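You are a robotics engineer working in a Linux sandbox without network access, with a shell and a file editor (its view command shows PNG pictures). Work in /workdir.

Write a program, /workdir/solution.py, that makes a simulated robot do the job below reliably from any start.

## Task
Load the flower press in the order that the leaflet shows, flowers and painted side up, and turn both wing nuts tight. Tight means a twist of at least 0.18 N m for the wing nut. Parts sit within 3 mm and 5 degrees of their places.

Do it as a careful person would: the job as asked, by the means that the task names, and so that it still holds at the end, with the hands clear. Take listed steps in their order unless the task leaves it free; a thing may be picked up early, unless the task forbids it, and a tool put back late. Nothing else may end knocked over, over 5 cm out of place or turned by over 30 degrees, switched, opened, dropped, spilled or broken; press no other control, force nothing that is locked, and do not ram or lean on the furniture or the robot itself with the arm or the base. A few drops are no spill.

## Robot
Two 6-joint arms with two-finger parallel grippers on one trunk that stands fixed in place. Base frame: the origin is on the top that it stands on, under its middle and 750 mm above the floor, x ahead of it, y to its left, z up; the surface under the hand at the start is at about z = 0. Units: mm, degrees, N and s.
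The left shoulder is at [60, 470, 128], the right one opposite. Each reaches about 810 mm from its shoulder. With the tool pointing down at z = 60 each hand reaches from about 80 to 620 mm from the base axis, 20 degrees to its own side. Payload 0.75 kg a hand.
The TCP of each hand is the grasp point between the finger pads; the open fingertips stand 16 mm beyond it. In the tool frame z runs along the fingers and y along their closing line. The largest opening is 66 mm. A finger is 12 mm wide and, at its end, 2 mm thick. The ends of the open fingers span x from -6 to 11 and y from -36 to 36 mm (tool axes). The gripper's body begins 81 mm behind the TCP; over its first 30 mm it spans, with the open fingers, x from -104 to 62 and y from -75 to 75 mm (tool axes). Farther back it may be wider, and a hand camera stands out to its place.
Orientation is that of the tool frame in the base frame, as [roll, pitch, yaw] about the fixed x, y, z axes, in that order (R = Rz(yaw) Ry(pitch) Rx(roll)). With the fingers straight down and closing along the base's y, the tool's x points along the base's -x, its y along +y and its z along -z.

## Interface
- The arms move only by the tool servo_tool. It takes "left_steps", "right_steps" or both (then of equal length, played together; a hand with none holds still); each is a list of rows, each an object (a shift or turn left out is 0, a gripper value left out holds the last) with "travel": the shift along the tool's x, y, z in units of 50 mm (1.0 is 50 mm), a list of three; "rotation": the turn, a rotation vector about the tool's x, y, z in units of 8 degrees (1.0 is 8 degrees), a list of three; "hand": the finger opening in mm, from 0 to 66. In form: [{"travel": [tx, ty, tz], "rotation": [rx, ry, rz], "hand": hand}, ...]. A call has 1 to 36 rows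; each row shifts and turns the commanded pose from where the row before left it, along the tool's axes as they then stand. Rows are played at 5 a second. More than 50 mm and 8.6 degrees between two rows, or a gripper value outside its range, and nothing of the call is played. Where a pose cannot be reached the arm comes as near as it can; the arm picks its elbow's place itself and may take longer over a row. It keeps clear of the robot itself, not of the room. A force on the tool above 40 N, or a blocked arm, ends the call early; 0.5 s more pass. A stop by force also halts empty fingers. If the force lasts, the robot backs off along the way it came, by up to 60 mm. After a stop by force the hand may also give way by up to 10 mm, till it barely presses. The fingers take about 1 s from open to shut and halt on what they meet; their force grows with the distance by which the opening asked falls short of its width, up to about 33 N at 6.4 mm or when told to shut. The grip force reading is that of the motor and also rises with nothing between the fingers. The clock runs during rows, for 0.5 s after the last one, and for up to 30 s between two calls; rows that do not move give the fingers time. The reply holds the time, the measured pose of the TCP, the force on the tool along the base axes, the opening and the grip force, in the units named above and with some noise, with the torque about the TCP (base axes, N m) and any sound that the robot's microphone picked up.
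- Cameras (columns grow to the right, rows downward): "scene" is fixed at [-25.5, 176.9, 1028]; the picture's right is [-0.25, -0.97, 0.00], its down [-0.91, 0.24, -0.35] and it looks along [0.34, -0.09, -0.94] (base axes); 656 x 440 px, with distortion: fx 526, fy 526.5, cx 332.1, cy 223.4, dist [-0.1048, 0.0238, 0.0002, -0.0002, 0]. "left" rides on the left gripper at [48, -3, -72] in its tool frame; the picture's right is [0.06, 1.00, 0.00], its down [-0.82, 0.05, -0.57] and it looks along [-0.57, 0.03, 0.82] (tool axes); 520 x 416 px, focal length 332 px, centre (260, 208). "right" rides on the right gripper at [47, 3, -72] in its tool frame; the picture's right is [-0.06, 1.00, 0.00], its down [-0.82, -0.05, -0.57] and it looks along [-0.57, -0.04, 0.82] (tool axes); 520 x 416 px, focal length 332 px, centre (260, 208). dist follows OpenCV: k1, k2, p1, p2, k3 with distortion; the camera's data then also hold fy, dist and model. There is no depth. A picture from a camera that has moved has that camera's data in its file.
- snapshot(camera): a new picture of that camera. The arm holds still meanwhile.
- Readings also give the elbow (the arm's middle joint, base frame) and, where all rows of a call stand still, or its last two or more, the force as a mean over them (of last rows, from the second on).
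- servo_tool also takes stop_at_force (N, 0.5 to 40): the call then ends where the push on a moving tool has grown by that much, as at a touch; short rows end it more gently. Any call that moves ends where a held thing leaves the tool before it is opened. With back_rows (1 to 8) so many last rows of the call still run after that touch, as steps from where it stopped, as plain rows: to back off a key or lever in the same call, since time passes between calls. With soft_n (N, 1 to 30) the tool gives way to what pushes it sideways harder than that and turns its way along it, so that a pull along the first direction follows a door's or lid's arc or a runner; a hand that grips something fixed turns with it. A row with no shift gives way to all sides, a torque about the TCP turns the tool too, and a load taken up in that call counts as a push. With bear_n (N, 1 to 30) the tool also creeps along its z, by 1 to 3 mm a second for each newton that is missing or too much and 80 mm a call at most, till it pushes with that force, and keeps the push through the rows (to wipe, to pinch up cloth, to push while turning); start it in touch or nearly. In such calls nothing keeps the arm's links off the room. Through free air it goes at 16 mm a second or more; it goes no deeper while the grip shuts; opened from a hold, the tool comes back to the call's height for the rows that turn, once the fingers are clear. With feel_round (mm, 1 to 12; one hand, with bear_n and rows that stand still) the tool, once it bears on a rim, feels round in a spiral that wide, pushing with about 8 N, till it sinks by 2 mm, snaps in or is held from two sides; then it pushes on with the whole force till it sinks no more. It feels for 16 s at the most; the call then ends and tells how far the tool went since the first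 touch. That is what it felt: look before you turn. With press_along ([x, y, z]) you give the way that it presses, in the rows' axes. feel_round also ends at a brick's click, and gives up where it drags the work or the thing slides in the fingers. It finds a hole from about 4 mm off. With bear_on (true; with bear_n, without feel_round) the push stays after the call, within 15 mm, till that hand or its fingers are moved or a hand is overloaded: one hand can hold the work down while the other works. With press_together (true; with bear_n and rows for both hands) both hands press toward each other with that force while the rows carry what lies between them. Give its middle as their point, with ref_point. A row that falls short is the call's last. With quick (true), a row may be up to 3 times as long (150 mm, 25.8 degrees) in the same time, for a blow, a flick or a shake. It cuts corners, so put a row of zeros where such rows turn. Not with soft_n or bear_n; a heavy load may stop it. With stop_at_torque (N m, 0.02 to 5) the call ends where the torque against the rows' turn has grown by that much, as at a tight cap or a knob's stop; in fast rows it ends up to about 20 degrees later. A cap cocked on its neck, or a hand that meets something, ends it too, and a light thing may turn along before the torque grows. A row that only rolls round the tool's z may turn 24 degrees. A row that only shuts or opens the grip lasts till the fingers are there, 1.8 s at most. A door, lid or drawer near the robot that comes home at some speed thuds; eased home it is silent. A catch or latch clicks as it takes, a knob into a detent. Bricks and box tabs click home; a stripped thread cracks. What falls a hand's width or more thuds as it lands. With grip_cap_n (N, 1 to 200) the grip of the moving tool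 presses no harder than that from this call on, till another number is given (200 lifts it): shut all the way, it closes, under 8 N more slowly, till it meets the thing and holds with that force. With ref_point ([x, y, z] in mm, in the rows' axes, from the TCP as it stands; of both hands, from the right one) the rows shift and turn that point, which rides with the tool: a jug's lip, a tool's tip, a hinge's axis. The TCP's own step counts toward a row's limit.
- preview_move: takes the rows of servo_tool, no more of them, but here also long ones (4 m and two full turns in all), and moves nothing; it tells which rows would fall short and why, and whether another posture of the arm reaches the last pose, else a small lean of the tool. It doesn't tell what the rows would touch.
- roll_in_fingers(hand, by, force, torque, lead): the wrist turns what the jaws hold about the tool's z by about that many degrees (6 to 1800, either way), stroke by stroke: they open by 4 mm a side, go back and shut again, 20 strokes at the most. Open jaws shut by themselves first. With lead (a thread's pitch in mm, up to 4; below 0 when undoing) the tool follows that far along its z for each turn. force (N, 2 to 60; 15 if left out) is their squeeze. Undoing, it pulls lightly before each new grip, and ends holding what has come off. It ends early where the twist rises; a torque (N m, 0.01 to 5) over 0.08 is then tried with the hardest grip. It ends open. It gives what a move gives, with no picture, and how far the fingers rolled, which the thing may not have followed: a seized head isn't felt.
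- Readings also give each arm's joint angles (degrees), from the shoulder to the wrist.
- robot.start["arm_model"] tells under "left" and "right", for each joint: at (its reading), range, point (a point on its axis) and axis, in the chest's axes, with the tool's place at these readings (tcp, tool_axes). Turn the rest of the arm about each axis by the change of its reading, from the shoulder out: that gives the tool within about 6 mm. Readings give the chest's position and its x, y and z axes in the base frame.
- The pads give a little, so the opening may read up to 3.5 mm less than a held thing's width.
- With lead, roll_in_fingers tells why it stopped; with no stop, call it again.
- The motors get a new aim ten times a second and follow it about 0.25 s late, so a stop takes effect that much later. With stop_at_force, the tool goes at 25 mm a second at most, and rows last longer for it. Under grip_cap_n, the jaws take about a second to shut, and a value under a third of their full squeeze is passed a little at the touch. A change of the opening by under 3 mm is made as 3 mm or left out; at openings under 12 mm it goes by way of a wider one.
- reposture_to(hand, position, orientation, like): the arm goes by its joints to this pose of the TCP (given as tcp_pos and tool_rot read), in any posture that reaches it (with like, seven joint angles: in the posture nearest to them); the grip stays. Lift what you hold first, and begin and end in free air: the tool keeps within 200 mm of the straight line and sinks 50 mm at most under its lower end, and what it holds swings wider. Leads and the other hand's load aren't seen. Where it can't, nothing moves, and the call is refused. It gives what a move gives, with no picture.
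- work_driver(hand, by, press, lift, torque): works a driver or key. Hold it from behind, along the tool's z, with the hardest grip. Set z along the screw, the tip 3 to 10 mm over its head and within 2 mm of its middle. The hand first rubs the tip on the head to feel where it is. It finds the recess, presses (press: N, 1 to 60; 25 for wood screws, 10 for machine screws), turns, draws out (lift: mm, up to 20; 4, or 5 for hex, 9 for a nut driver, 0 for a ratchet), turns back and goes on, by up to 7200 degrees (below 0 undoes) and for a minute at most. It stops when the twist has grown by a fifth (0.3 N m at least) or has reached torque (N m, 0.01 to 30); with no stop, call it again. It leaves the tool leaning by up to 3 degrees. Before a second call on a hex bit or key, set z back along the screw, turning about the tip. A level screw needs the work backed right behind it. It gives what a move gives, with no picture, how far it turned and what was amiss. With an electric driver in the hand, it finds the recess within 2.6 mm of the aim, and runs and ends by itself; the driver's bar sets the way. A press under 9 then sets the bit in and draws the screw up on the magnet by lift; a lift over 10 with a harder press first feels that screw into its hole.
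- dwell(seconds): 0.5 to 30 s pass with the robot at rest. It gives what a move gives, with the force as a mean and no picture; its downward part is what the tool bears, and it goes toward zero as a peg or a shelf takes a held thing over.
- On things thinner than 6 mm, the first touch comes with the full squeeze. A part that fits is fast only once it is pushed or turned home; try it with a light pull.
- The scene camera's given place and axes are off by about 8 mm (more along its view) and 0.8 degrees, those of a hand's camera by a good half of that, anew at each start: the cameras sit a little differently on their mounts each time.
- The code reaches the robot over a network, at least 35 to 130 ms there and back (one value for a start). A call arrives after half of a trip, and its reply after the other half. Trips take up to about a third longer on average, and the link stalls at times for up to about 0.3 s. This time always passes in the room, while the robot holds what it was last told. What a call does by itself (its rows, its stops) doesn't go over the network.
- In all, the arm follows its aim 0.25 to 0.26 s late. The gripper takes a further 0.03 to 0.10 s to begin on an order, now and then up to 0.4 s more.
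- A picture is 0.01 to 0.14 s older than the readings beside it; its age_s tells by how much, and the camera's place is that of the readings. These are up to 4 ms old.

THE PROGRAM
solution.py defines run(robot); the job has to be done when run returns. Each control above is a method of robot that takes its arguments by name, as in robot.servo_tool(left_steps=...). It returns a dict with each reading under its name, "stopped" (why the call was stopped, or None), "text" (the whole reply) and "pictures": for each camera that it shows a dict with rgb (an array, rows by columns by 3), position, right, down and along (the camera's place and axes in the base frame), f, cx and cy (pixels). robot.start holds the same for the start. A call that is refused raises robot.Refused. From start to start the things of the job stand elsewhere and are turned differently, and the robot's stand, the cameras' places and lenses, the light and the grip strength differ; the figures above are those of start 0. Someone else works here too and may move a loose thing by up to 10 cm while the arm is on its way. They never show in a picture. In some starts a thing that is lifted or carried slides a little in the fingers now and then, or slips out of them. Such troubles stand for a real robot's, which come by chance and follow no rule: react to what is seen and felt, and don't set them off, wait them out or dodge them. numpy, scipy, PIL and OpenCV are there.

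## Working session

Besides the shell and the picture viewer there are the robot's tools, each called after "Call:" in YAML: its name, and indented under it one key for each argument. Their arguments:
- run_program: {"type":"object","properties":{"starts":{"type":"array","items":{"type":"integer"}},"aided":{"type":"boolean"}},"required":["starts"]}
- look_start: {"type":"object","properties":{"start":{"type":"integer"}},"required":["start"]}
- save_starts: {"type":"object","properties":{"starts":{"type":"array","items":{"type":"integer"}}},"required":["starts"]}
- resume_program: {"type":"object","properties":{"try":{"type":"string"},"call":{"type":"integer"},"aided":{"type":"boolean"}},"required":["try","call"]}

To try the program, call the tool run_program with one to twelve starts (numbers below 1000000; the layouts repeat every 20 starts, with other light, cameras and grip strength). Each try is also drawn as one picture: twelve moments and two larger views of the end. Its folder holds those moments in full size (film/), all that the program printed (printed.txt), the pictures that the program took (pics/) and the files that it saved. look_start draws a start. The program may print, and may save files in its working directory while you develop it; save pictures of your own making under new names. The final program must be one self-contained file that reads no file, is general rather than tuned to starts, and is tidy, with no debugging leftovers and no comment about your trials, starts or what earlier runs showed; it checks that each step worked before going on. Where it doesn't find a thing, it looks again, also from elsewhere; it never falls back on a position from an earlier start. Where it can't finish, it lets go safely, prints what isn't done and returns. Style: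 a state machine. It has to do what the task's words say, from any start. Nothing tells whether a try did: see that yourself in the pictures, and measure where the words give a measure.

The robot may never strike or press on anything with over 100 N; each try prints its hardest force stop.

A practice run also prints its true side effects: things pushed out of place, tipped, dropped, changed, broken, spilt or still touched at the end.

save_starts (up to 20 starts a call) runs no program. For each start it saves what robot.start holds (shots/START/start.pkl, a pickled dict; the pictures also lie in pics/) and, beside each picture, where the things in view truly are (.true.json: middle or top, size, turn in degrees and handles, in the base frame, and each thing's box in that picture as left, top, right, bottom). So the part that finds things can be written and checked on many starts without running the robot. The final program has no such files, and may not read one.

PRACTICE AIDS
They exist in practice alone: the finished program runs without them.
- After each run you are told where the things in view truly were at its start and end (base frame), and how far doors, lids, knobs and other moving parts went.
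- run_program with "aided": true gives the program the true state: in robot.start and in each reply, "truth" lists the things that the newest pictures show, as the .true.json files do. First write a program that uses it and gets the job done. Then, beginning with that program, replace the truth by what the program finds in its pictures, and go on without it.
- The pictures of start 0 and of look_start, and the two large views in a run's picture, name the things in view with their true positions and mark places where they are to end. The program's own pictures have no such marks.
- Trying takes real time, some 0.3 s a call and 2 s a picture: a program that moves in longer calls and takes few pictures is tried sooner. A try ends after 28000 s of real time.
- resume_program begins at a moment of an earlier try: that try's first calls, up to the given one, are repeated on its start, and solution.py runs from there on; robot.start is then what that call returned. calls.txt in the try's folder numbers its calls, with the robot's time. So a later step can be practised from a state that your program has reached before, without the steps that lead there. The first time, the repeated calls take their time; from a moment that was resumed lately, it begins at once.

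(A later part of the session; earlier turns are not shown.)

```bash
cd /workdir && cat src/g_nuts.py
```

```text
    # Wing nuts

    def glints(self, view):
        """Where a view shows brass other than on the bolts, be it on the table or on the press."""
        spots = []
        for z in (8.0, BASE_TOP + self.stack + 8):
            bolts = [view.on_level(view.pixels(self.bolt(end, BOLT_TOP - BASE_TOP)[:3, 3]), z)
                     for end in (1, -1) if self.covered[end < 0] > THICKNESS["nut"]]
            for spot in view.brass_spots(z):
                if (self.on_stack(spot) == (z > 8) and self.link.clear(spot, 0)
                        and all(np.linalg.norm(spot - bolt) > 25 for bolt in bolts)
                        and np.linalg.norm((spot - view.arm.chain.shoulder)[:2]) < 620):
                    spots.append(spot)
        return spots

    def find_nut(self, hand):
        """The pose of a loose nut, measured from two sides, and a view of it from above."""
        tried = []
        for overview in itertools.chain([None], hand.sweep([(370, 420), (540, 400), (540, 260)], 300, 10)):
            hand.glints = self.glints(overview) if overview else hand.glints
            while hand.glints:
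                spot = hand.glints.pop(0)
                if any(np.linalg.norm(spot - other) < 20 for other in tried):
                    continue
                tried.append(spot)
                views = [hand.view_from(spot, hand.outward(spot), 170, pitch) for pitch in (-10, 22)][::-1]
                near = sorted(self.glints(views[0]), key=lambda seen: np.linalg.norm(seen - spot)) if all(views) else []
                hand.glints[:0] = near
                if near and np.linalg.norm(near[0] - spot) < 30:
                    poses = [flat(*near[0], yaw) @ turn(Y, lean) @ turn(Z, roll) @ shift(z=-NUT_MIDDLE)
                             for lean, roll in NUT_RESTS for yaw in range(0, 360 if lean else 180, 10)]
                    fit = locate_nut(views, nut_outline, poses, np.array([X, Y]), (6, 6, 6, 10, 15, 10))
                    self.hook("nut", hand, fit, views)
                    if fit.good(0.65, 50) and fit.pose[2, 3] < BOLT_TOP - 3:
                        return fit.pose, views[0]
        return None, None

    def nut_grasp(self, hand, point, across, down, depth, opening, floor):
        """The pose within reach, pointing nearest to down, that has a point between the pads; None if there is none."""
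        for lean in (0, -10, 10, -20, 20, -30, 30):
            grasps = [above_floor(astride(point, s * across, rot(across * lean) @ down, depth), opening, floor)
                      for s in (1, -1)]
            grasps = [grasp for grasp in grasps if hand.reaches(grasp) and hand.reaches(shift(z=25) @ grasp)]
            if grasps:
                return min(grasps, key=lambda grasp: abs(hand.solve(grasp)[5]))
        return None

    def seize_nut(self, hand, nut, grasp, opening, width, force=200):
        """Takes a nut in this pose after a last look, and lifts it; returns its pose in the tool's frame."""
        hand.travel(shift(z=25) @ grasp, height=grasp[2, 3] + 50, step=25, hand=OPEN, rest=2)
        view = hand.look()
        fit = triangulate([view], nut_outline, nut, (3, 3, 1.5, 3, 3, 3), (14, 9, 6, 4, 3, 2))
        self.hook("before", hand, view, fit, nut)
        if not fit.good(0.5, 25):
            raise Trouble("the wing nut is not where it was")
        move = shift(*(fit.pose - nut)[:2, 3])
        hand.grip(opening)
        hand.touch_down(move @ grasp, 21, (1.3, 1.5, 5))
        held = inv(hand.pose) @ move @ nut
        self.hook("landed", hand, untwist(inv(move @ grasp) @ hand.pose), hand.link.reply[hand.side + "_wrist_force"])
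        hand.take("wing nut", width, force)
        self.hook("gripped", hand, width, held, hand.opening)
        hand.move(shift(z=25) @ grasp, step=10, rest=2)
        if not hand.holds:
            raise Trouble("the wing nut has slipped out")
        return held

    def take_by_hub(self, hand, nut, view):
        """Takes a lying nut by its hub's faces, with a finger between the wings; None if there is no room for that."""
        hub, across = apply(nut, Z * HUB_MIDDLE), unit(nut[:3, 2] * [1, 1, 0])
        way = flat(*hub[:2], TRAY_RIM, np.degrees(np.arctan2(across[1], across[0])))
        tray, table = (view.share(view.colour(name), way, 36, 12)[0] for name in ("tray", "plain"))
        floor, on_tray = hub[2] - 4, tray > 0.1 and (table < 0.04 or hub[2] > HUB_R + TRAY_FLOOR - 2)
        self.hook("room", hand, hub, tray, table, view.share(view.colour("tray"), way, 21, 10)[0])
        if on_tray and table > 0.04:
            floor = TRAY_RIM + 0.5
        elif not on_tray and view.share(view.colour("tray"), way, 21, 10)[0] > 0.06:
            return None
        grasp = self.nut_grasp(hand, hub, across, -nut[:3, 0] * np.sign(nut[2, 0]), 11, 21, floor)
        return None if grasp is None else self.seize_nut(hand, nut, grasp, 21, 12.5, 12)

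    def take_by_wings(self, hand, nut, force):
        """Takes a nut by its wing tips; returns its pose in the tool's frame if it is fit to go onto a bolt."""
        floor = apply(nut, np.vstack(nut_bodies()))[:, 2].min()
        down = -nut[:3, 2] if tilt(nut) < 30 else -Z
        grasp = self.nut_grasp(hand, nut[:3, 3], nut[:3, 1], down, 4, 48, floor + 1.5 * (tilt(nut) < 45))
        if grasp is None:
            raise Trouble("a wing nut lies out of reach")
        held = self.seize_nut(hand, nut, grasp, 48, NUT_SPAN - 0.5, force)
        return self.nut_in_hand(hand, held)

    def nut_in_hand(self, hand, held):
        """Measures a nut held by its wing tips near this pose; None if it sits askew or is not to be seen."""
        view = hand.look()
        held = shift(y=-held[1, 3]) @ held @ turn(Z, 180 * (held[1, 1] < 0))
        fit = view.held("nut", held, (2, 1, 2, 6, 10, 4))
        self.hook("held", hand, view, fit)
        return fit.pose if fit.good(0.6, 25) and tilt(fit.pose) > 165 else None

    def lay_aside(self, hand, nut, view):
        """Lays the nut just taken from this pose on the barest ground near by."""
        ways = [shift(*rot(Z * (hand.outward(nut[:3, 3]) + swing)) @ X * 45) for swing in range(60, 301, 20)]
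        place = hand.taken_from
        way = min(ways, key=lambda way: view.clutter(way @ shift(*nut[:3, 3]), 40, 40) + 9 * (not hand.reaches(way @ place))
                  + 9 * (1 - view.share(view.free, way @ shift(*nut[:3, 3]), 40, 40)[1]))
        hand.move(way @ hand.pose, way @ shift(z=5) @ place, step=12, rest=2)
        hand.let_go(56)
        hand.back_out(70)
        hand.glints.insert(0, apply(way @ nut, Z * NUT_MIDDLE))

    def hand_over(self, giver, held):
        """Passes a nut held by its hub to the other hand, which takes it by its wing tips; returns how it holds it."""
        taker, meeting = giver.other, pointing_down((WORK_X, giver.sign * 125, 110), giver.sign * 55, -40)
        wings, lean = np.sign(held[1, 2]), 0.7 * np.degrees(np.arcsin(held[2, 2]))
        held = (shift(PAD_X, 0, 11) @ turn(X, wings * lean)
                @ frame(np.c_[Z * wings, X, Y * wings], Y * -wings * HUB_MIDDLE))
        giver.travel(meeting @ frame(np.diag([wings, -wings, -1]), (PAD_X, 0, 4)) @ inv(held), step=25, rest=2)
        if not giver.holds:
            raise Trouble("the wing nut has slipped out")
        nut = giver.pose @ held
        taker.travel(meeting @ shift(z=-45), height=110, hand=OPEN, rest=3)
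        for _ in range(4):
            view = taker.look()
            poses = [nut @ turn(Z, yaw) @ turn(Y, lean) @ turn(X, roll)
                     for yaw in range(-36, 37, 9) for lean in range(-18, 19, 9) for roll in range(-24, 25, 12)]
            fit = locate_nut([view], wings_outline, poses, view.camera[:3, :2].T, (5, 5, 4, 6, 6, 8))
            self.hook("pass", taker, view, fit, nut)
            nut = fit.pose if fit.good(0.7, 20) else nut
            grasp = astride(nut[:3, 3], nut[:3, 1] * np.sign(nut[:3, 1] @ meeting[:3, 1]), -nut[:3, 2], 4)
            if (abs(untwist(inv(grasp) @ taker.pose)) < (2.5, 4, 3, 9, 9, 9)).all():
                break
            taker.hover(grasp, (1.5, 2, 2))
        else:
            raise Trouble("the hands do not line up")
        held = inv(taker.pose) @ nut
        taker.take("wing nut", NUT_SPAN - 0.5)
        taker.taken_from = pointing_down((130, taker.sign * 170, 4 + THICKNESS["nut"]), 0)
        giver.let_go(44)
        giver.move(giver.pose @ shift(z=-60), step=12)
        taker.move(pointing_down((WORK_X, taker.sign * 20, 140), 0), step=25, rest=2)
        return self.nut_in_hand(taker, held)

    def hold_press(self, hand, end):
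        """Presses the closed fingertips onto the corner of the base at this end."""
        corner = self.bolt(end) @ shift(end * 27, hand.sign * 32)
        pose = corner @ pointing_down((0, 0, 0), -hand.sign * 90, -35) @ shift(*-FINGER[2])
        hand.travel(shift(0, hand.sign * 30, 60) @ pose, height=70, hand=0.0)
        hand.hover(shift(z=9) @ pose, (2, 2, 4))
        hand.sink(23, rows=6)
        self.hook("pressing", hand, pose)
        if abs((hand.pose - pose)[2, 3]) > 6.5:
            raise Trouble("the fingertips have missed the base")

    def nut_on(self, hand, end):
        """Looks from above at the nut on a bolt; returns its pose, or None if there is none."""
        for swing in (0, 50, -50):
            spot = self.bolt(end)[:3, 3]
            hand.travel(flat(*spot[:2], TRAVEL_Z + 12, hand.outward(spot)) @ pointing_down(-15 * X, swing), hand=OPEN, rest=2)
            view = hand.look()
            self.base_in(view, search=False)
            top = self.bolt(end, BOLT_TOP + 7 - BASE_TOP)
            fit = locate_nut([view], nut_outline, [top @ turn(Z, yaw) for yaw in range(0, 180, 10)], np.array([X, Y]),
                             (3, 3, 3, 0.5, 0.5, 8))
            self.hook("nut", hand, fit, [view])
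            if (fit.good(0.72, 25) and np.linalg.norm((fit.pose - top)[:3, 3]) < 16
                    and view.share(view.colour("brass"), fit.pose, 3, NUT_SPAN - 4)[0] > 0.2):
                return fit.pose
        return None

    def seat(self, end):
        """The height of a nut's wing tips once it is tight."""
        return BASE_TOP + self.stack + self.covered[end < 0] + 0.5

    def nut_between(self, hand, nut):
        """Measures a nut on its bolt that was last known in this pose between the open fingers; None if it is not there."""
        view = hand.look()
        starts = [levelled(nut, nut[2, 3], heading(nut)) @ turn(Z, yaw) for yaw in range(-32, 33, 8)]
        fit = locate_nut([view], nut_outline, starts, 0.4 * np.array([X, Y]), (2, 2, 1.5, 0.5, 0.5, 8))
        self.hook("meet", hand, view, fit, nut)
        return fit.pose if fit.good(0.62, 25) else None

    def meet_nut(self, hand, nut, end):
        """Brings the open fingertips beside a nut's hub, clear of its washer; returns the nut's pose, or None."""
        lowest = 1 - np.clip(nut[2, 3] - self.seat(end) - 1.5, 0, 3)
        for _ in range(6):
            x, y, z = (inv(hand.pose) @ nut)[:3, 3]
            if np.hypot(x, y) > 3.6 or z > 12:
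                if z < 15:
                    hand.back_out(nut[2, 3] + TIP_Z + 12)
                across = heading(levelled(nut @ turn(Z, 90), 0, hand.outward(nut[:3, 3]) + 10))
                hand.touch_down(pointing_down((*nut[:2, 3], nut[2, 3] + lowest + 3), across), TIP_Z + 8, (1.5, 1.5, 5))
            elif lowest < z < FORK_SHALLOW:
                return nut
            else:
                hand.sink(z - lowest - 1.5, rows=1)
                hand.ease()
            nut = self.nut_between(hand, nut)
            if nut is None:
                break
        return None

    def stroke_nut(self, hand, nut, end):
        """Turns a nut through one stroke of the wrist; returns its new pose if that is seen, and the last twist."""
        start = wrap(hand.q[5] + heading(hand.pose) - heading(nut) + 90 + FORK_PLAY - FORK_SLACK, 180)
        sweep, turned, twists = 150 - start, 0.0, [0.0]
        rows = hand.roll(start - hand.q[5]) + [{"hand": FORK}]
        if self.turned[end] + sweep - FORK_SLACK < FREE_RUN:
            turned = sweep
            stopped = hand.play(rows + hand.roll(sweep), stop_at_torque=0.3, grip_cap_n=200)
        else:
            stopped = hand.play(rows, grip_cap_n=200)
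            while (not stopped and twists[-1] < TIGHT and turned < sweep - 5 + 15 * (twists[-1] > 0.15)
                   and (hand.pose - nut)[2, 3] < FORK_SHALLOW + 2):
                step = np.clip((TIGHT + 0.04 - twists[-1]) / 0.014, 7, 23 if self.turned[end] < FULL_RUN else 13)
                stopped, turned = hand.play(hand.roll(step, 24)), turned + step
                twists.append(self.link.reply[hand.side + "_wrist_torque"][2])
        self.hook("stroke", hand, self.turned[end], turned, twists, stopped, hand.opening)
        self.turned[end] = max(self.turned[end] + turned - FORK_SLACK, FULL_RUN * bool(stopped or max(twists) > 0.25))
        if stopped:
            hand.grip(48)
            raise Trouble("the wrist was stopped while turning a nut")
        nut = flat(*nut[:2, 3], nut[2, 3] - turned / 360 * PITCH, heading(hand.pose) + 90 + FORK_PLAY)
        hand.play([{"hand": 48.0}] + hand.roll(-FORK_PLAY if twists[-1] >= TIGHT or hand.q[5] < 50 else -200))
        return self.nut_between(hand, nut), twists[-1]
```

```bash
cd /workdir && cat src/h_states.py src/a_head.py
```

```text
# ---------------------------------------------------------------- the state machine

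class Job(Bench):
    """Each state is a method that does one step, checks it, and returns the next state."""

    def __init__(self, robot):
        super().__init__(robot)
        self.parts, self.loose = None, [-1, 1, -1]
        self.studied, self.released = None, False
        self.carrier, self.held, self.nut_tries = self.right, None, 0

    def run(self, state):
        troubles = collections.Counter()
        while state:
            try:
                self.hook("state", None, state.__name__, self)
                state = state()
            except (Trouble, self.link.robot.Refused) as trouble:
                print(f"{state.__name__}: {trouble}")
                self.hook("trouble", None, state.__name__, trouble)
                stage = (len(self.parts or ()), len(self.loose))
                troubles[stage] += 1
                self.clear_hands()
                state = None if troubles[stage] > 5 else self.check_base if self.parts is not None else self.survey
        self.clear_hands()
        print("Not done: " + ", ".join(self.undone()) if self.undone() else "The press is loaded and tight.")

    def clear_hands(self):
        """Lets go safely, and takes both hands away from the work."""
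        for hand in self.hands[::-1]:
            for step in (hand.empty, hand.stand_by):
                try:
                    step()
                except (Trouble, self.link.robot.Refused) as trouble:
                    print(f"clearing the {hand.side} hand: {trouble}")

    def undone(self):
        if self.parts is None:
            return ["everything"]
        return ([f"fit a {kind}" for kind, _ in self.parts] + ["tighten a nut" for _ in self.loose]
                + ["put the press back"] * (self.home is not None and not self.base_near(self.home, 25, 15)))

    def next_step(self):
        if self.parts:
            return self.fetch_nut if self.parts[0][0] == "nut" else self.fit_part
        return self.tighten if self.loose else self.put_back

    def survey(self):
        seen = []
        for hand in self.hands:
            self.use(hand).survey()
            seen.append(self.find_base(hand))
        self.align_arms(seen)
        self.lane = [hand.sign * min(hand.sign * pose[1, 3] - 105 for pose in hand.things.values()) for hand in self.hands]
        return self.read

    def read(self):
        views, middle = [], np.array([630.0, 0, 0])
        for hand, aside in ((self.right, -40), (self.left, 80), (self.right, -90), (self.left, 0), (self.right, 30)):
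            place = np.array([300, hand.sign * 50, 200])
            way = middle + Y * aside - place
            self.use(hand).travel(pointing_down(place, np.degrees(np.arctan2(way[1], way[0])), -45), rest=2)
            views.append(hand.look())
            leaflet, score = locate_leaflet(views)
            order = read_leaflet(views, leaflet) if score > 0.6 else None
            self.hook("leaflet", hand, untwist(leaflet), score, order)
            if score > 0.6:
                self.link.leaflet, middle = leaflet, apply(leaflet, X * 90)
            if order:
                self.parts = [(kind, 0) for kind in order] + list(itertools.product(("spacer", "washer", "nut"), (1, -1)))
                return self.fetch_base
        raise Trouble("the leaflet cannot be read")

    def check_base(self):
        self.find_base(self.left if self.base[1, 3] > 0 else self.right)
        return self.fetch_base if self.parts or self.loose else self.put_back

    def fetch_base(self):
        for slack in np.linspace(1, 1.7, 8) + 0.7 * (self.studied is not None):
            if self.base_near(shift(WORK_X), 12 * slack, 9 * slack) and abs(self.bolt(1)[1, 3]) < 8 * slack:
                return self.study
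            if any(self.covered):
                self.slide_press(levelled(shift(WORK_X), BASE_TOP, heading(self.base)))
            else:
                self.drag_base()
        raise Trouble("the base does not come to the work place")

    def study(self):
        if self.parts and (self.studied is None or not self.base_near(self.studied, 25, 12)):
            self.study_base()
            self.studied = self.base
        return self.check_part if self.parts and (self.stack or self.released) else self.next_step()

    def fit_part(self):
        """Fits the next plate, spacer or washer."""
        kind, end = self.parts[0]
        for hand in (self.left, self.right) if kind in ("card", "spacer") else (self.right, self.left):
            held = (self.pick_ring if end else self.pick_plate)(self.use(hand), kind)
            if held is not None:
                break
        else:
            raise Trouble(f"no loose {kind} is to be seen")
        on_tips = self.thread(hand, kind, held, end)
        self.carrier, self.released = hand, True
        self.release(hand, on_tips, end)
        return self.check_part

    def check_part(self):
        """Counts the next part as fitted if it is seen in its place."""
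        hand, (kind, end) = self.use(self.carrier), self.parts[0]
        there = self.nut_on(hand, end) is not None if kind == "nut" else self.in_place(hand, kind, end)
        released, self.released = self.released, False
        if released and not there and kind != "nut":
            self.push_home(hand, kind, end)
            there = self.in_place(hand, kind, end)
        if released and not there:
            raise Trouble(f"the {kind} is not in its place")
        if there:
            print(f"The {kind} is in its place.")
            if end:
                self.covered[end < 0] += THICKNESS[kind]
            else:
                self.stack += THICKNESS[kind]
            self.parts, self.nut_tries = self.parts[1:], 0
        return self.next_step()

    def fetch_nut(self):
        """Takes an upright nut by its wings and a lying one by its hub; one that lies awkwardly is first laid aside."""
        for hand in sorted((self.right, self.left), key=lambda hand: not hand.glints):
            nut, view = self.find_nut(self.use(hand))
            if nut is not None:
                break
        else:
            raise Trouble("no loose wing nut is to be seen")
        self.carrier, self.nut_tries = hand, self.nut_tries + 1
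        if self.nut_tries > 9:
            raise Trouble("the wing nut cannot be taken")
        if tilt(nut) > 55 and self.nut_tries % 3:
            self.held = self.take_by_hub(hand, nut, view)
            if self.held is not None:
                return self.pass_nut
        self.held = self.take_by_wings(hand, nut, 200 if tilt(nut) < 30 else 6)
        if tilt(nut) < 30 and self.held is not None:
            return self.fit_nut
        self.lay_aside(hand, nut, view)
        return self.fetch_nut

    def pass_nut(self):
        self.held = self.hand_over(self.carrier, self.held)
        self.carrier = self.carrier.other
        if self.held is None:
            raise Trouble("the wing nut sits askew in the fingers")
        return self.fit_nut

    def fit_nut(self):
        hand = self.use(self.carrier)
        self.thread(hand, "nut", self.held, self.parts[0][1])
        self.released, self.turned[self.parts[0][1]] = True, 0.0
        hand.let_go(50)
        hand.back_out()
        return self.check_part

    def tighten(self):
        hand, end, nut = self.right, self.loose[0], None
        hand.stand_by()
        self.hold_press(hand.other, -end)
        for _ in range(22):
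            if nut is None:
                hand.back_out()
                nut = self.nut_on(hand, end)
            if nut is None:
                self.covered[end < 0] -= THICKNESS["nut"]
                self.parts = [("nut", end)]
                raise Trouble("a wing nut is not seen on its bolt")
            nut = self.meet_nut(hand, nut, end)
            if nut is not None:
                nut, torque = self.stroke_nut(hand, nut, end)
                if torque >= TIGHT and nut is not None and abs(nut[2, 3] - self.seat(end)) < 3:
                    print(f"The {'far' if end > 0 else 'near'} nut is tight: the wrist reads {torque:.2f} N m.")
                    self.loose.pop(0)
                    self.clear_hands()
                    return self.check_base
        raise Trouble("a wing nut does not get tight")

    def put_back(self):
        for _ in range(3):
            if self.home is None or self.base_near(self.home, 25, 15):
                return None
            self.slide_press(self.home)
        raise Trouble("the press does not go back to its place")


def run(robot):
    job = Job(robot)
    job.run(job.survey)
"""Loads the flower press in the leaflet's order and tightens both wing nuts.

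Lengths are in mm, angles in degrees. A pose is a 4 x 4 matrix. "Read" poses are those the motors
report; "true" poses include the joint and camera errors, which each arm measures with its own camera.
"""
import collections
import itertools

import cv2
import numpy as np
from scipy.optimize import linear_sum_assignment

# Parts
PLATE_LENGTH, PLATE_WIDTH, HOLE_X, HOLE_R = 170.0, 52.0, 68.0, 3.4
THICKNESS = {"card": 4.0, "lavender": 4.0, "fern": 4.0, "daisy": 4.0, "board": 10.0, "spacer": 13.0, "washer": 2.0,
             "nut": 16.5}
RING_RADIUS = {"spacer": 10.0, "washer": 10.8}
RING_BEVEL = {"spacer": 0.75, "washer": 0.3}
BASE_LENGTH, BASE_WIDTH, BASE_TOP, BASE_SIDE = 209.0, 83.3, 14.2, 10.5
BOLT_R, BOLT_TOP = 3.0, 80.0
# A wing nut's frame lies midway between its wing tips, with y along the wings.
HUB_R, HUB_TOP, HUB_MIDDLE, WING_HALF, NUT_MIDDLE, NUT_SPAN, PITCH = 6.8, -7.2, -11.8, 1.6, -6.5, 36.8, 1.0
WING = np.array([(6, -14.9), (9.4, -13.9), (17.4, -4.2), (18.4, 0.3), (16.1, 4), (11.9, 4.1), (8.1, -0.4), (5.3, -6.7)])
# How a loose nut may rest: the lean of its axis, and its turn about that axis when a wing lies on a tray's rim.
NUT_RESTS = [(0, 0), (25, 0), (25, 90)] + list(itertools.product((75, 95, 114), (0, 28, -28)))
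RAIL_TOP, TRAY_FLOOR, TRAY_RIM = 14.0, 5.0, 12.0

# Hand, in the tool frame. The finger's outline is given from its inner face at the tip.
FINGER = np.array([[13.8, 12.4, -10.0], [8.2, 1.8, 16.1], [8.2, 0.2, 16.1], [-1.5, 0.1, 15.9], [-15.8, 4.0, -25.0]])
TIP_X, TIP_Z, PAD_X, OPEN = 3.3, 16.0, 2.5, 66.0
TRAVEL_Z = 125.0
HAND_BOXES = [((-120, -26, -137), (-40, 26, -92)), ((-25, -78, -97), (25, 78, -71)), ((20, -15, -92), (62, 15, -69)),
              ((-30, -58, -72), (30, 58, -30)), ((-45, -45, -265), (45, 45, -97))]
HAND_POINTS = np.array([point for low, high in HAND_BOXES for point in itertools.product(*np.linspace(low, high, 5).T)])

# The leaflet is a standing tent card. Its frame lies in the middle of its front foot, with x toward its back.
LEAFLET_WIDTH, LEAFLET_HEIGHT, LEAFLET_LEAN = 420.0, 265.0, 28.0

# Both hands reach both bolts from straight above only while the base lies along x at this place.
WORK_X, BASE_GYRATION = 270.0, 105.0

# A nut is run down in full strokes for this many degrees, then in steps till the wrist reads this twist (N m).
# The reading includes the wrist's friction, so it is set well above the 0.18 N m asked for.
FREE_RUN, FULL_RUN, TIGHT = 1700.0, 2400.0, 0.42
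# The fingers turn a nut as a fork astride its hub: their opening, the angle at which they meet the wings,
# how far short of that they close, and the most that the tool stands over the nut (higher, a tip can cross the hub).
FORK, FORK_PLAY, FORK_SLACK, FORK_SHALLOW = 20.0, 45.0, 20.0, 5.0

# How far its command leads a joint that slides against its friction, and the pattern that shakes the joints loose.
FRICTION = np.array([0.2, 0.6, 0.5, 0.2, 0.35, 0.35])
QUIVER = np.array([0.4, 0.7, -0.8, 0.35, 0.5, 0.4])
SHOULDER = np.eye(6)[1]
# Row by row, how the joints help a sinking part to find the bolts: all but the shoulder, or the wrist alone in circles.
TREMBLE = np.outer(1.3 * np.array([0, -1, 1, -1, 1, -1, 1, -1]), QUIVER * (1 - SHOULDER))
STIR = np.tile([(0, 0, 0, 0.6 * a, 0.75 * b, 0) for a, b in ((1, 1), (-1, 1), (-1, -1), (1, -1))], (3, 1))

X, Y, Z = np.eye(3)
UPSIDE_DOWN = np.diag([-1.0, 1.0, -1.0])


class Trouble(Exception):
    """A step did not work out."""


# ---------------------------------------------------------------- geometry

def rot(vector):
    return cv2.Rodrigues(np.radians(np.asarray(vector, float)))[0]


def rotvec(matrix):
    return np.degrees(cv2.Rodrigues(np.ascontiguousarray(matrix[:3, :3]))[0].ravel())


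def frame(rotation=None, position=(0, 0, 0)):
    pose = np.eye(4)
    if rotation is not None:
        pose[:3, :3] = rotation
    pose[:3, 3] = position
    return pose


def shift(x=0.0, y=0.0, z=0.0):
    return frame(None, (x, y, z))


def turn(axis, angle):
    return frame(rot(np.asarray(axis, float) * angle))


def flat(x, y, z, yaw):
    return frame(rot(Z * yaw), (x, y, z))


def twist(six):
    return frame(rot(six[3:]), six[:3])


def untwist(pose):
    return np.r_[pose[:3, 3], rotvec(pose)]


def inv(pose):
    return frame(pose[:3, :3].T, -pose[:3, :3].T @ pose[:3, 3])


def apply(pose, points):
    return np.asarray(points, float) @ pose[:3, :3].T + pose[:3, 3]


def unit(vector):
    return vector / (np.linalg.norm(vector, axis=-1, keepdims=True) + 1e-12)


def heading(pose):
    return np.degrees(np.arctan2(pose[1, 0], pose[0, 0]))


def tilt(pose):
    return np.degrees(np.arccos(np.clip(pose[2, 2], -1, 1)))


def wrap(angle, period=360.0):
    return (angle + period / 2) % period - period / 2


def levelled(pose, z, near):
    """A pose laid level at height z, and turned by half a turn if that brings its heading closer to near."""
    return flat(*pose[:2, 3], z, near + wrap(heading(pose) - near, 180))


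def apart(a, b):
    """Level distance between two poses."""
    return np.linalg.norm(a[:2, 3] - b[:2, 3])


def pointing_down(position, yaw, pitch=0.0):
    """A tool pose whose camera faces along the heading yaw; pitch turns its gaze toward the vertical."""
    return frame(rot(Z * yaw) @ rot(Y * pitch) @ UPSIDE_DOWN, position)


def astride(point, across, down, depth):
    """The tool pose that closes along across, points as near to down as it can, and has a point at this depth."""
    down = unit(down - across * (across @ down))
    return frame(np.c_[np.cross(across, down), across, down], point) @ shift(-PAD_X, 0, -depth)


def above_floor(pose, opening, floor):
    """A tool pose drawn back along the fingers, if need be, till their tips clear this height."""
    tips = apply(pose, [(x, y, TIP_Z) for x in FINGER[2:4, 0] for y in (opening / 2, -opening / 2)])
    return pose @ shift(z=max(0.0, floor - tips[:, 2].min()) / pose[2, 2])


def gap(a, b):
    """The distance between the bodies of two hands in these poses."""
    points = np.vstack([apply(inv(a) @ b, HAND_POINTS), apply(inv(b) @ a, HAND_POINTS)])
    return min(np.linalg.norm(points - np.clip(points, low, high), axis=1).min() for low, high in HAND_BOXES)


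def gauss_newton(residuals, x, rounds, step=0.01):
    """Minimises the sum of squares of what residuals(x) gives; returns x and the normal matrix."""
    for _ in range(rounds):
        r = residuals(x)
        jac = np.stack([(residuals(x + e * step) - r) / step for e in np.eye(len(x))], 1)
        normal = jac.T @ jac + 1e-9 * np.eye(len(x))
        x = x - np.linalg.solve(normal, jac.T @ r)
    return x, normal


class Chain:
    """The kinematics of one arm."""

    MOVING = [0, 1, 3, 4, 5, 6]

    def __init__(self, start, side):
        model = start["arm_model"][side]
        chest = frame(np.array(start["chest axes"]).T, start["chest position"])
        self.home = np.array(model["at"])[self.MOVING]
        self.limits = np.array(model["range"])[self.MOVING]
        self.points = apply(chest, np.array(model["point"])[self.MOVING])
        self.axes = unit(np.array(model["axis"])[self.MOVING] @ chest[:3, :3].T)
        self.tool = read_pose(start, side)
        self.shoulder = self.points[1]

    def forward(self, q):
        """The tool's pose, and each joint's axis and a point on it."""
        pose, axes, points = np.eye(4), [], []
        for axis, point, angle in zip(self.axes, self.points, q - self.home):
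            axes.append(pose[:3, :3] @ axis)
            points.append(pose[:3, :3] @ point + pose[:3, 3])
            rotation = rot(axis * angle)
            pose = pose @ frame(rotation, point - rotation @ point)
        return pose @ self.tool, np.array(axes), np.array(points)

    def pose(self, q):
        return self.forward(q)[0]

    def jacobian(self, q):
        pose, axes, points = self.forward(q)
        return pose, np.vstack([np.radians(np.cross(axes, pose[:3, 3] - points)).T, axes.T])

    def inverse(self, pose, q=None):
        """Joint angles for a pose, elbow up and wrist unflipped unless q says otherwise; None if there are none."""
        seeded = q is not None
        if not seeded:
            q = self.home * [1, 1, 1, 0, 1, 1]
            way, was = pose[:2, 3] - self.shoulder[:2], self.tool[:2, 3] - self.shoulder[:2]
            q[0] += self.axes[0, 2] * wrap(np.degrees(np.arctan2(way[1], way[0]) - np.arctan2(was[1], was[0])))
            rest = self.pose(q)[:3, :3].T @ pose[:3, :3]
            spin = np.degrees(np.arctan2(rest[1, 0] - rest[0, 1], rest[0, 0] + rest[1, 1]))
            q[5] += spin * np.sign(self.axes[5] @ self.tool[:3, 2])
        for _ in range(40):
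            now, jac = self.jacobian(q)
            error = np.r_[pose[:3, 3] - now[:3, 3], rotvec(pose[:3, :3] @ now[:3, :3].T)]
            if np.abs(error).max() < 2e-3:
                return q if seeded else np.r_[q[:5], wrap(q[5])]
            change = np.linalg.solve(jac.T @ jac + 1e-6 * np.eye(6), jac.T @ error)
            q = q + change * min(1.0, 20 / np.abs(change).max())
        return None

    def margin(self, q):
        """Degrees left to the nearest joint limit, stretched elbow or straight wrist."""
        if q is None:
            return -1e3
        return min((q - self.limits[:, 0]).min(), (self.limits[:, 1] - q).min(), q[2] - 12, q[4] - 12)


def read_pose(reply, side):
    roll, pitch, yaw = reply[side + "_tool_rot"]
    return frame(rot(Z * yaw) @ rot(Y * pitch) @ rot(X * roll), reply[side + "_tcp_pos"])


def camera_pose(picture):
    u, _, vt = np.linalg.svd(np.array([picture["right"], picture["down"], picture["along"]], float).T)
    return frame(u @ vt, picture["position"])
```

```bash
cd /workdir && cat src/c_arm.py src/d_hand.py
```

```text
# ---------------------------------------------------------------- arms

class Link:
    """The robot, and its latest readings."""

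    def __init__(self, robot):
        self.robot, self.reply, self.leaflet = robot, robot.start, None

    def servo(self, **arguments):
        self.reply = self.robot.servo_tool(**arguments)
        return self.reply["stopped"]

    def clear(self, points, margin):
        """Whether all these points keep this far from the leaflet."""
        if self.leaflet is None:
            return True
        x, y, z = np.atleast_2d(apply(inv(self.leaflet), points)).T
        behind = x > z * np.tan(np.radians(LEAFLET_LEAN)) - margin
        return not (behind & (abs(y) < LEAFLET_WIDTH / 2 + margin) & (z < LEAFLET_HEIGHT + margin)).any()

    def picture(self, side):
        return self.robot.snapshot(camera=side)["pictures"][side]


class Arm:
    """One arm with its camera. It takes true poses and keeps track of the pose last commanded."""

    # The errors: six joint offsets, the sag of shoulder and elbow, the camera's shift and turn on its mount.
    ERROR_SPREAD = np.array([0.7, 1.0, 1.0, 3.0, 3.0, 3.0, 0.5, 0.5, 4.0, 4.0, 8.0, 0.4, 0.4, 0.4])

    def __init__(self, link, side):
        start = link.robot.start
        self.link, self.side, self.sign = link, side, 1 if side == "left" else -1
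        self.chain, self.other, self.watching = Chain(start, side), None, False
        self.aim, self.q = self.chain.tool.copy(), self.chain.home.copy()
        self.nominal_mount = inv(self.chain.tool) @ camera_pose(start["pictures"][side])
        self.errors, self.doubt = np.zeros(14), 15.0
        self.white = np.ones(3, np.float32)
        self.finger_fit, self.sightings = None, []

    # Where the arm is

    @property
    def mount(self):
        return self.nominal_mount @ twist(self.errors[8:])

    def levers(self, q):
        """How much farther out than usual the wrist stands from the shoulder and from the elbow."""
        points = self.chain.forward(q)[2]
        return np.linalg.norm(points[4, :2] - points[[1, 2], :2], axis=1) / 330 - 1

    def joint_errors(self, q):
        return self.errors[:6] + np.r_[0, self.errors[6:8] * self.levers(q), 0, 0, 0]

    def true_pose(self, q):
        return self.chain.pose(q + self.joint_errors(q))

    def solve(self, pose, near=None):
        """The joint readings at which the tool truly has this pose; None if out of reach."""
        q = self.chain.inverse(pose, near)
        return None if q is None else q - self.joint_errors(q - self.errors[:6])

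    def reaches(self, pose, margin=3.0):
        return self.link.clear(apply(pose, HAND_POINTS), 12) and self.chain.margin(self.solve(pose)) > margin

    @property
    def pose(self):
        return self.true_pose(self.q)

    @property
    def opening(self):
        return self.link.reply[self.side + "_gripper_width"]

    @property
    def upthrust(self):
        return self.link.reply[self.side + "_wrist_force"][2]

    def outward(self, position):
        """The heading from the shoulder to a place: the wrist's roll is at its middle there."""
        way = np.asarray(position)[:2] - self.chain.shoulder[:2]
        return np.degrees(np.arctan2(way[1], way[0]))

    @property
    def command(self):
        """The joint readings that the last command would lead to if the joints had no friction."""
        command = self.chain.inverse(self.aim, self.q)
        return self.q if command is None else command

    @property
    def friction(self):
        return FRICTION + SHOULDER * 0.62 * max(-0.2, self.levers(self.q)[0])

    def trim(self, lead, share=1.0):
        """Takes the sag out of the record of the command, knowing how far it must now be leading the joints."""
        command = self.command
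        self.aim = self.chain.pose(command + share * (self.q + lead - command))

    # Moving

    def rows(self, poses, step, swing):
        rows = []
        for pose in poses:
            way, about = pose[:3, 3] - self.aim[:3, 3], rotvec(inv(self.aim) @ pose)
            count = int(max(1, np.ceil(np.linalg.norm(way) / step), np.ceil(np.linalg.norm(about) / swing)))
            for _ in range(count):
                travel = self.aim[:3, :3].T @ way / count
                rows.append({"travel": (travel / 50).tolist(), "rotation": (about / count / 8).tolist()})
                self.aim = self.aim @ frame(rot(about / count), travel)
        return rows

    def play(self, rows, **options):
        """Plays rows; returns why they were stopped, or None."""
        stopped = None
        while rows and not stopped:
            stopped = self.link.servo(**{self.side + "_steps": rows[:36]}, **options)
            rows = rows[36:]
        for arm in (self, self.other):
            read = read_pose(self.link.reply, arm.side)
            arm.q = arm.chain.inverse(read, np.array(self.link.reply[arm.side + "_joint angles"])[Chain.MOVING])
            if stopped:
                arm.aim = read
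        return stopped

    def follow(self, joints, step=48.0, swing=8.4, rest=0, hand=None, **options):
        """Commands these joint readings in turn; a watching hand that is in the way steps back first."""
        if self.other.watching and min(gap(self.true_pose(q), self.other.pose) for q in joints) < 15:
            self.other.stand_by(back=True)
        self.watching = False
        rows = self.rows([self.chain.pose(q) for q in joints], step, swing) + [{} for _ in range(rest)]
        if hand is not None:
            rows[0]["hand"] = hand
        return self.play(rows, **options)

    def line(self, start, pose, step):
        """Joint readings along a straight line from the readings start to a true pose."""
        goal = self.solve(pose)
        if self.chain.margin(goal) < 0:
            raise Trouble(f"the {self.side} hand cannot reach {np.round(pose[:3, 3])}")
        a, b = self.chain.pose(start), self.chain.pose(goal)
        count = int(max(1, np.ceil(np.linalg.norm(b[:3, 3] - a[:3, 3]) / step), np.ceil(np.abs(goal - start).max() / 9),
                        np.ceil(np.linalg.norm(rotvec(inv(a) @ b)) / 7.5)))
        path = []
        for t in np.arange(1, count + 1) / count:
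            between = start + t * (goal - start)
            q = self.chain.inverse(frame(self.chain.pose(between)[:3, :3], a[:3, 3] + t * (b - a)[:3, 3]), between)
            path.append(between if self.chain.margin(q) < 0 else q)
        return path

    def path(self, poses, step):
        path = [self.q]
        for pose in poses:
            path += self.line(path[-1], pose, step)
        return path[1:]

    def move(self, *poses, step=35.0, **options):
        return self.follow(self.path(poses, step), **options)

    def raised(self, pose, height):
        """A pose lifted to this height, and drawn toward the shoulder as far as the reach requires."""
        pose = shift(z=height - pose[2, 3]) @ pose
        inward = unit((self.chain.shoulder - pose[:3, 3]) * [1, 1, 0])
        return next((shift(*inward * way) @ pose for way in range(0, 120, 8)
                     if self.reaches(shift(*inward * way) @ pose)), pose)

    def travel(self, pose, height=TRAVEL_Z, step=35.0, **options):
        """Goes through free air to a pose, by way of a height that clears the bolts and round the leaflet."""
        ways = [self.raised(end, height) for end in (self.pose, pose) if end[2, 3] < height - 15]
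        if not all(self.link.clear(apply(self.true_pose(q), HAND_POINTS), 10) for q in self.path(ways + [pose], 35)):
            start, end = (self.raised(end, max(height, end[2, 3])) for end in (self.pose, pose))
            ways = [start, *(shift(min(0, 410 - way[0, 3])) @ way for way in (start, end)), end]
        path, lead = self.path(ways + [pose], step), self.command - self.q
        changes = np.diff([self.command, *path], axis=0)
        if self.follow(path, **options):
            raise Trouble(f"the {self.side} arm was stopped on its way")
        for change in changes:
            lead = np.clip(lead + change, -self.friction, self.friction)
        self.trim(lead, 0.75)

    def hover(self, pose, within, lever=0.0, rounds=4):
        """Brings the arm to rest at a pose in free air with a dying quiver, which takes the friction out.

        It goes on till the miss, in the tool's axes, is small against within (x, y, z); a degree of yaw counts
        as lever millimetres.
        """
        path, goal = self.line(self.q, pose, 20.0), self.solve(pose)
        shaking = [goal + size * QUIVER for size in np.linspace(3.2, 1.0, 12) * (-1) ** np.arange(12)] + [goal]
        for count in range(rounds):
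            if self.follow(shaking if count else path + shaking, rest=1):
                raise Trouble(f"the {self.side} arm was stopped while lining up")
            self.trim(0, 1 / (count + 1.35))
            miss = untwist(inv(pose) @ self.pose)
            if np.linalg.norm(miss[:3] / within) + lever * abs(miss[5]) / within[1] < 1:
                break

    def down(self, q):
        """The turn of the shoulder alone that lowers the tool by a millimetre; the other joints stay put in it."""
        return -SHOULDER / self.chain.jacobian(q)[1][2, 1]

    def sink(self, way, rows=3, shakes=0.0):
        """Lowers the tool by the shoulder; shakes of the other joints let a held part find its way sideways."""
        start = self.command
        change = SHOULDER * (self.q + np.sign(way) * self.friction - start) + way * self.down(self.q)
        self.follow([*(start + np.outer(np.arange(1, rows + 1) / rows, change) + shakes), start + change])

    def ease(self):
        """Takes the drive off the shoulder, so that the tool neither creeps on nor presses."""
        self.follow([np.where(SHOULDER, self.q, self.command)])

    def approach(self, height):
        """Sinks through free air to about this height, and learns from that how hard the shoulder goes."""
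        top = self.pose[2, 3]
        for _ in range(3):
            self.sink(max(3.0, self.pose[2, 3] - height))
            if self.upthrust > 9:
                break
            self.trim(np.where(SHOULDER, self.friction, self.command - self.q))
            if self.pose[2, 3] < min(top - 1.5, height + 3):
                break

    def over(self, pose, height):
        """The pose from which the tool sinks by this height into the given one."""
        goal = self.solve(pose)
        if goal is None:
            raise Trouble(f"the {self.side} hand cannot reach {np.round(pose[:3, 3])}")
        return self.true_pose(goal - height * self.down(goal))

    def touch_down(self, pose, rise, within):
        """Lines up this far above a pose and lowers the tool into it, or onto what is in the way."""
        self.hover(self.over(pose, rise), within)
        self.approach(pose[2, 3] + 4)
        for more in (0.0, 2.0, 4.0):
            left = (self.pose - pose)[2, 3]
            if left > 0.7 and self.upthrust < 13:
                self.sink(min(left + more, 7), rows=1)
        self.ease()

    def roll(self, angle, step=22.5):
        """Rows that turn the tool about its own axis; a positive angle does a nut up."""
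        count = max(1, int(np.ceil(abs(angle) / step)))
        self.aim = self.aim @ turn(Z, angle)
        return [{"rotation": [0, 0, angle / count / 8]} for _ in range(count)]

    def grip(self, opening, force=200):
        self.play([{"hand": float(opening)}, {}, {}], grip_cap_n=force)
        return self.opening

    # Seeing

    def look(self):
        return View(self, self.link.picture(self.side), self.opening)

    def gaze(self, spot, yaw, distance, pitch=25.0, lead=0.2):
        """The tool pose from which the camera sees a spot, lead (radians) above the picture's middle."""
        pose = pointing_down((0, 0, 0), yaw, pitch)
        return shift(*(np.asarray(spot) - apply(pose @ self.mount, unit(Z - lead * Y) * distance))) @ pose

    def measure_fingers(self, view):
        """Finds the camera's place on its mount, and its white, from open fingers over the bare table."""
        grey = cv2.GaussianBlur(view.raw.max(2).astype(np.float32), (0, 0), 1.0)
        light = np.percentile(grey, 75)
        view.free = np.ones_like(view.free)
        view.lab = np.dstack([np.minimum(grey / light, 0.7) * 60, 0 * grey, 0 * grey]).astype(np.float32)
        outline, best = finger_outline(view.opening), (-np.inf, None)
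        grid = np.arange(-13, 13.1, 0.7)
        offsets = np.array([(x, y, 0) for x in grid for y in grid])
        for depth in range(-26, 27, 2):
            pose = shift(z=depth) @ inv(self.nominal_mount)
            points, _, across = view.trace(outline, pose)
            tried = view.project(apply(pose, points) + offsets[:, None])
            rise = view.sample(view.lab, tried + 3 * across) - view.sample(view.lab, tried - 3 * across)
            score = rise[..., 0].sum(1)
            best = max(best, (score.max(), shift(*offsets[score.argmax()]) @ pose), key=lambda entry: entry[0])
        fit = view.fit(outline, best[1], [9, 9, 9, 0.4, 0.4, 0.4])
        if not fit.good(0.7):
            return False
        self.finger_fit = fit
        self.errors[8:] = untwist(inv(self.nominal_mount) @ inv(fit.pose))
        pixels = view.raw[view.free_of_fingers() & (grey > 0.75 * light)].astype(np.float32) + 1
        ratios = pixels / pixels[:, 1:2]
        plain = (abs(np.log(ratios[:, 0])) < 0.13) & (abs(np.log(ratios[:, 2])) < 0.14)
        unclipped = plain & (pixels.max(1) < 254)
        self.white = np.median(ratios[unclipped if unclipped.sum() > 3000 else plain], 0)
        return True

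    def note(self, view, name, z, fit):
        """Keeps a sighting of a thing that lies level at height z, for calibrate()."""
        slack = np.linalg.inv(fit.firmness + 1e-4 * np.eye(6)) + np.diag([0.15] * 3 + [0.05] * 3) ** 2
        self.sightings.append((view.q, name, z, fit.seen, np.linalg.cholesky(np.linalg.inv(slack)).T))

    def calibrate(self):
        """Fits the arm's errors to all sightings; returns the things' poses and the typical misfit."""
        places = {}
        for q, name, z, seen, _ in self.sightings:
            pose = self.true_pose(q) @ self.mount @ seen
            places.setdefault(name, flat(*pose[:2, 3], z, heading(pose)))
        names = list(places)
        finger_weight = np.linalg.cholesky(np.linalg.inv(
            np.linalg.inv(self.finger_fit.firmness + 1e-4 * np.eye(6)) + np.diag([0.4] * 3 + [0.3] * 3) ** 2)).T

        def placed(x):
            return {name: places[name] @ flat(*x[14 + 3 * i:16 + 3 * i], 0, x[16 + 3 * i]) for i, name in enumerate(names)}

        def misfits(x):
            self.errors, poses, cameras, out = x[:14], placed(x), {}, []
            mount = self.mount
            for q, name, _, seen, weight in self.sightings:
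                if id(q) not in cameras:
                    cameras[id(q)] = self.true_pose(q) @ mount
                error = untwist(inv(cameras[id(q)] @ seen) @ poses[name])
                if abs(error[5]) > 90 or np.abs(error[3:]).max() > 90:
                    error = untwist(inv(cameras[id(q)] @ seen) @ poses[name] @ turn(Z, 180))
                out.append(weight @ error)
            return np.array(out)

        def residuals(x):
            body = (misfits(x) * trust[:, None]).ravel()
            fingers = finger_weight @ untwist(inv(self.finger_fit.pose) @ inv(self.mount))
            return np.r_[body, fingers, (x[:14] - usual) / self.ERROR_SPREAD, x[14:] / 100]

        usual = np.r_[self.errors[0], np.zeros(13)]
        x, trust = np.r_[self.errors, np.zeros(3 * len(names))], np.ones(len(self.sightings))
        for _ in range(5):
            x, _ = gauss_newton(residuals, x, 1)
            sizes = np.linalg.norm(misfits(x), axis=1)
            trust = 1 / np.sqrt(1 + (sizes / max(4.0, 1.5 * np.median(sizes))) ** 2)
        return placed(x), np.median(sizes)



# ---------------------------------------------------------------- what a hand knows

class Hand(Arm):
    """An arm, what it holds, and the poses of the plates as its own camera has found them."""

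    def __init__(self, link, side, kinds):
        super().__init__(link, side)
        self.kinds, self.things, self.glints, self.vain_sweeps = kinds, {}, [], 0
        self.hearsay, self.taken_from, self.width = np.eye(4), None, 0.0

    def stand_by(self, back=False):
        """Goes to the pose from which this hand watches the work place, or farther back if the other needs the room."""
        pose = pointing_down((WORK_X, self.sign * 205, 200), -self.sign * 90)
        back = back or gap(pose, self.other.pose) < 8
        pose = shift(y=self.sign * 130 * back) @ pose
        if np.abs(untwist(inv(pose) @ self.pose)).max() > 15:
            self.travel(pose, hand=OPEN, rest=2)
        self.watching = not back

    def take(self, name, width, force=200):
        """Closes the fingers on a thing of this width."""
        if not -5.5 < self.grip(0, force) - width < 3.5:
            raise Trouble(f"the {name} was missed")
        self.taken_from, self.width = self.pose, width

    @property
    def holds(self):
        """Whether the thing last taken is still between the fingers."""
        return self.taken_from is not None and self.opening > max(self.width - 7, 7)

    def let_go(self, opening):
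        self.taken_from = None
        self.grip(opening)

    def back_out(self, height=TRAVEL_Z):
        """Draws the hand back along its fingers up to this height."""
        pose = self.pose
        for way in np.arange(min(120.0, (pose[2, 3] - height) / min(pose[2, 2], -0.5)), 8, -12):
            if self.chain.margin(self.solve(pose @ shift(z=-way))) > 0:
                self.move(pose @ shift(z=-way), step=20)
                return

    def empty(self):
        """Puts what the hand holds back where it came from, and lifts the hand clear."""
        place, self.taken_from = self.taken_from if self.holds else None, None
        if place is not None:
            self.back_out()
            self.travel(shift(z=25) @ place)
            self.touch_down(place, 15, (2, 2, 5))
            self.glints.insert(0, place[:3, 3] * [1, 1, 0] + 8 * Z)
        self.grip(min(OPEN, self.opening + 16) if self.opening > 1.5 else 0)
        self.back_out()

    def find_fingers(self):
        for x, y in ((150, 170), (110, 200), (130, 140), (180, 120)):
            self.travel(pointing_down((x, self.sign * y, 130), 0, 20), hand=OPEN, rest=2)
            if self.measure_fingers(self.look()):
                return
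        raise Trouble(f"the {self.side} camera does not see its fingers")

    def view_from(self, spot, yaw, distance, pitch=20.0, lean=0.0):
        """Looks at a spot, more aslant than asked if the reach requires it; None if even that fails."""
        spot = np.asarray(spot, float)
        for less in range(0, 41, 5):
            pose = self.gaze(spot, yaw, distance, pitch - less)
            pose = shift(*spot) @ turn(rot(Z * yaw) @ X, lean) @ shift(*-spot) @ pose
            if self.reaches(pose, 8):
                self.travel(pose, hand=OPEN, rest=2)
                return self.look()
        return None

    def sweep(self, spots, distance=300.0, pitch=15.0):
        """Views of these spots, which are given for the left side, and then of the rest of this hand's side."""
        rest = ((330, 130), (170, 200), (470, 250), (470, 420), (230, 450), (350, 560), (420, 0), (200, 0))
        for x, y in (*spots, *rest):
            spot = (x, self.sign * y, 12)
            view = self.view_from(spot, self.outward(spot) + (0, 50, -50)[self.vain_sweeps % 3], distance, pitch)
            if view:
                yield view
        self.vain_sweeps += 1

    def take_stock(self, view, search):
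        """Notes the plates on the tray in a view, and calibrates the arm on them."""
        if search:
            found = [(kind, fit) for kind in self.kinds for fit in view.plates(kind)
                     if fit.pose[0, 3] < 520 and view.on_tray(fit.pose)]
        else:
            found = [(kind, view.locate(plate_outline(kind), pose, 8, 4)) for (kind, _), pose in self.things.items()
                     if view.share(view.free, pose, PLATE_LENGTH, PLATE_WIDTH)[1] > 0.6]
        for kind, fit in found:
            if fit.good(0.7, 50):
                name = next((name for name, pose in self.things.items() if name[0] == kind
                             and apart(pose, fit.pose) < 35), (kind, len(self.sightings)))
                self.note(view, name, RAIL_TOP + THICKNESS[kind], fit)
        if self.sightings:
            self.things = self.calibrate()[0]
            self.doubt = max(1.0, 15 / len({id(sighting[0]) for sighting in self.sightings}) ** 1.5)

    def survey(self):
        """Finds the plates on this hand's tray, and measures the arm's errors on them."""
        self.errors, self.doubt, self.sightings, self.things = np.zeros(14), 15.0, [], {}
        self.find_fingers()
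        tray = np.array([340.0, self.sign * 275, 15])
        views = [(0, 340, 25, 0), (-60, 290, 20, 8), (60, 290, 20, -8), (120, 250, 5, 8), (0, 250, 0, 0), (-120, 250, 5, -8)]
        for count, (swing, distance, pitch, lean) in enumerate(views):
            view = self.view_from(tray, self.outward(tray) + swing, distance, pitch, lean)
            if view:
                self.take_stock(view, search=count < 3 or not self.things)
        if not self.things:
            raise Trouble(f"the {self.side} hand finds no plates")

    def swivelled(self, angle):
        """The move that a turn of the whole arm about its first joint gives to all it has seen."""
        foot = self.chain.points[0]
        return shift(*foot) @ turn(self.chain.axes[0], angle) @ shift(*-foot)
```

```bash
cd /workdir && awk 'length>125 {print FILENAME": "FNR": "$0}' src/*.py; cat sub.py; grep -n "rough.pose" -B8 -A10 src/f_plates.py | head -60
```

```text
src/f_plates.py: 159:                 near = [rough.pose[:3, 3] for lower in (0, 10) if all(views) for rough in views[1].rings(kind, spot[2] - lower)]
src/g_nuts.py: 159:             hand.travel(flat(*spot[:2], TRAVEL_Z + 12, hand.outward(spot)) @ pointing_down(-15 * X, swing), hand=OPEN, rest=2)
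def sub(path,a,b):
    path='/workdir/src/'+path
    s=open(path).read(); assert s.count(a)==1,(path,s.count(a),a); open(path,'w').write(s.replace(a,b))
151-                and min(apart(fit.pose, self.bolt(end)) for end in (1, -1)) > room]
152-        return [fit.pose[:3, 3] for fit in sorted(fits, key=lambda fit: -fit.share)]
153-
154-    def find_ring(self, hand, kind):
155-        """The pose of a loose spacer or washer, measured from two sides, and a view of it from above."""
156-        for view in hand.sweep([(320, 410), (450, 400), (320, 280)], 270, 20):
157-            for spot in self.loose_rings(view, kind):
158-                views = [hand.view_from(spot, hand.outward(spot), 170, pitch) for pitch in (-5, 20)]
159:                near = [rough.pose[:3, 3] for lower in (0, 10) if all(views) for rough in views[1].rings(kind, spot[2] - lower)]
160-                fits = [triangulate(views, ring_outline(kind), shift(*place), (5, 5, 5, 1, 1, 0.1), (9, 6, 4, 3, 3))
161-                        for place in near if np.linalg.norm((place - spot)[:2]) < 15]
162-                fit = max(fits, key=lambda fit: fit.count, default=Fit(None))
163-                self.hook("ring", hand, fit, views, kind)
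164-                if fit.good(0.75, 70):
165-                    return shift(*fit.pose[:3, 3]), views[1]
166-        return None, None
167-
168-    def pick_ring(self, hand, kind):
169-        """Takes a spacer or a washer; returns its pose in the tool's frame, or None if the hand finds none."""
```

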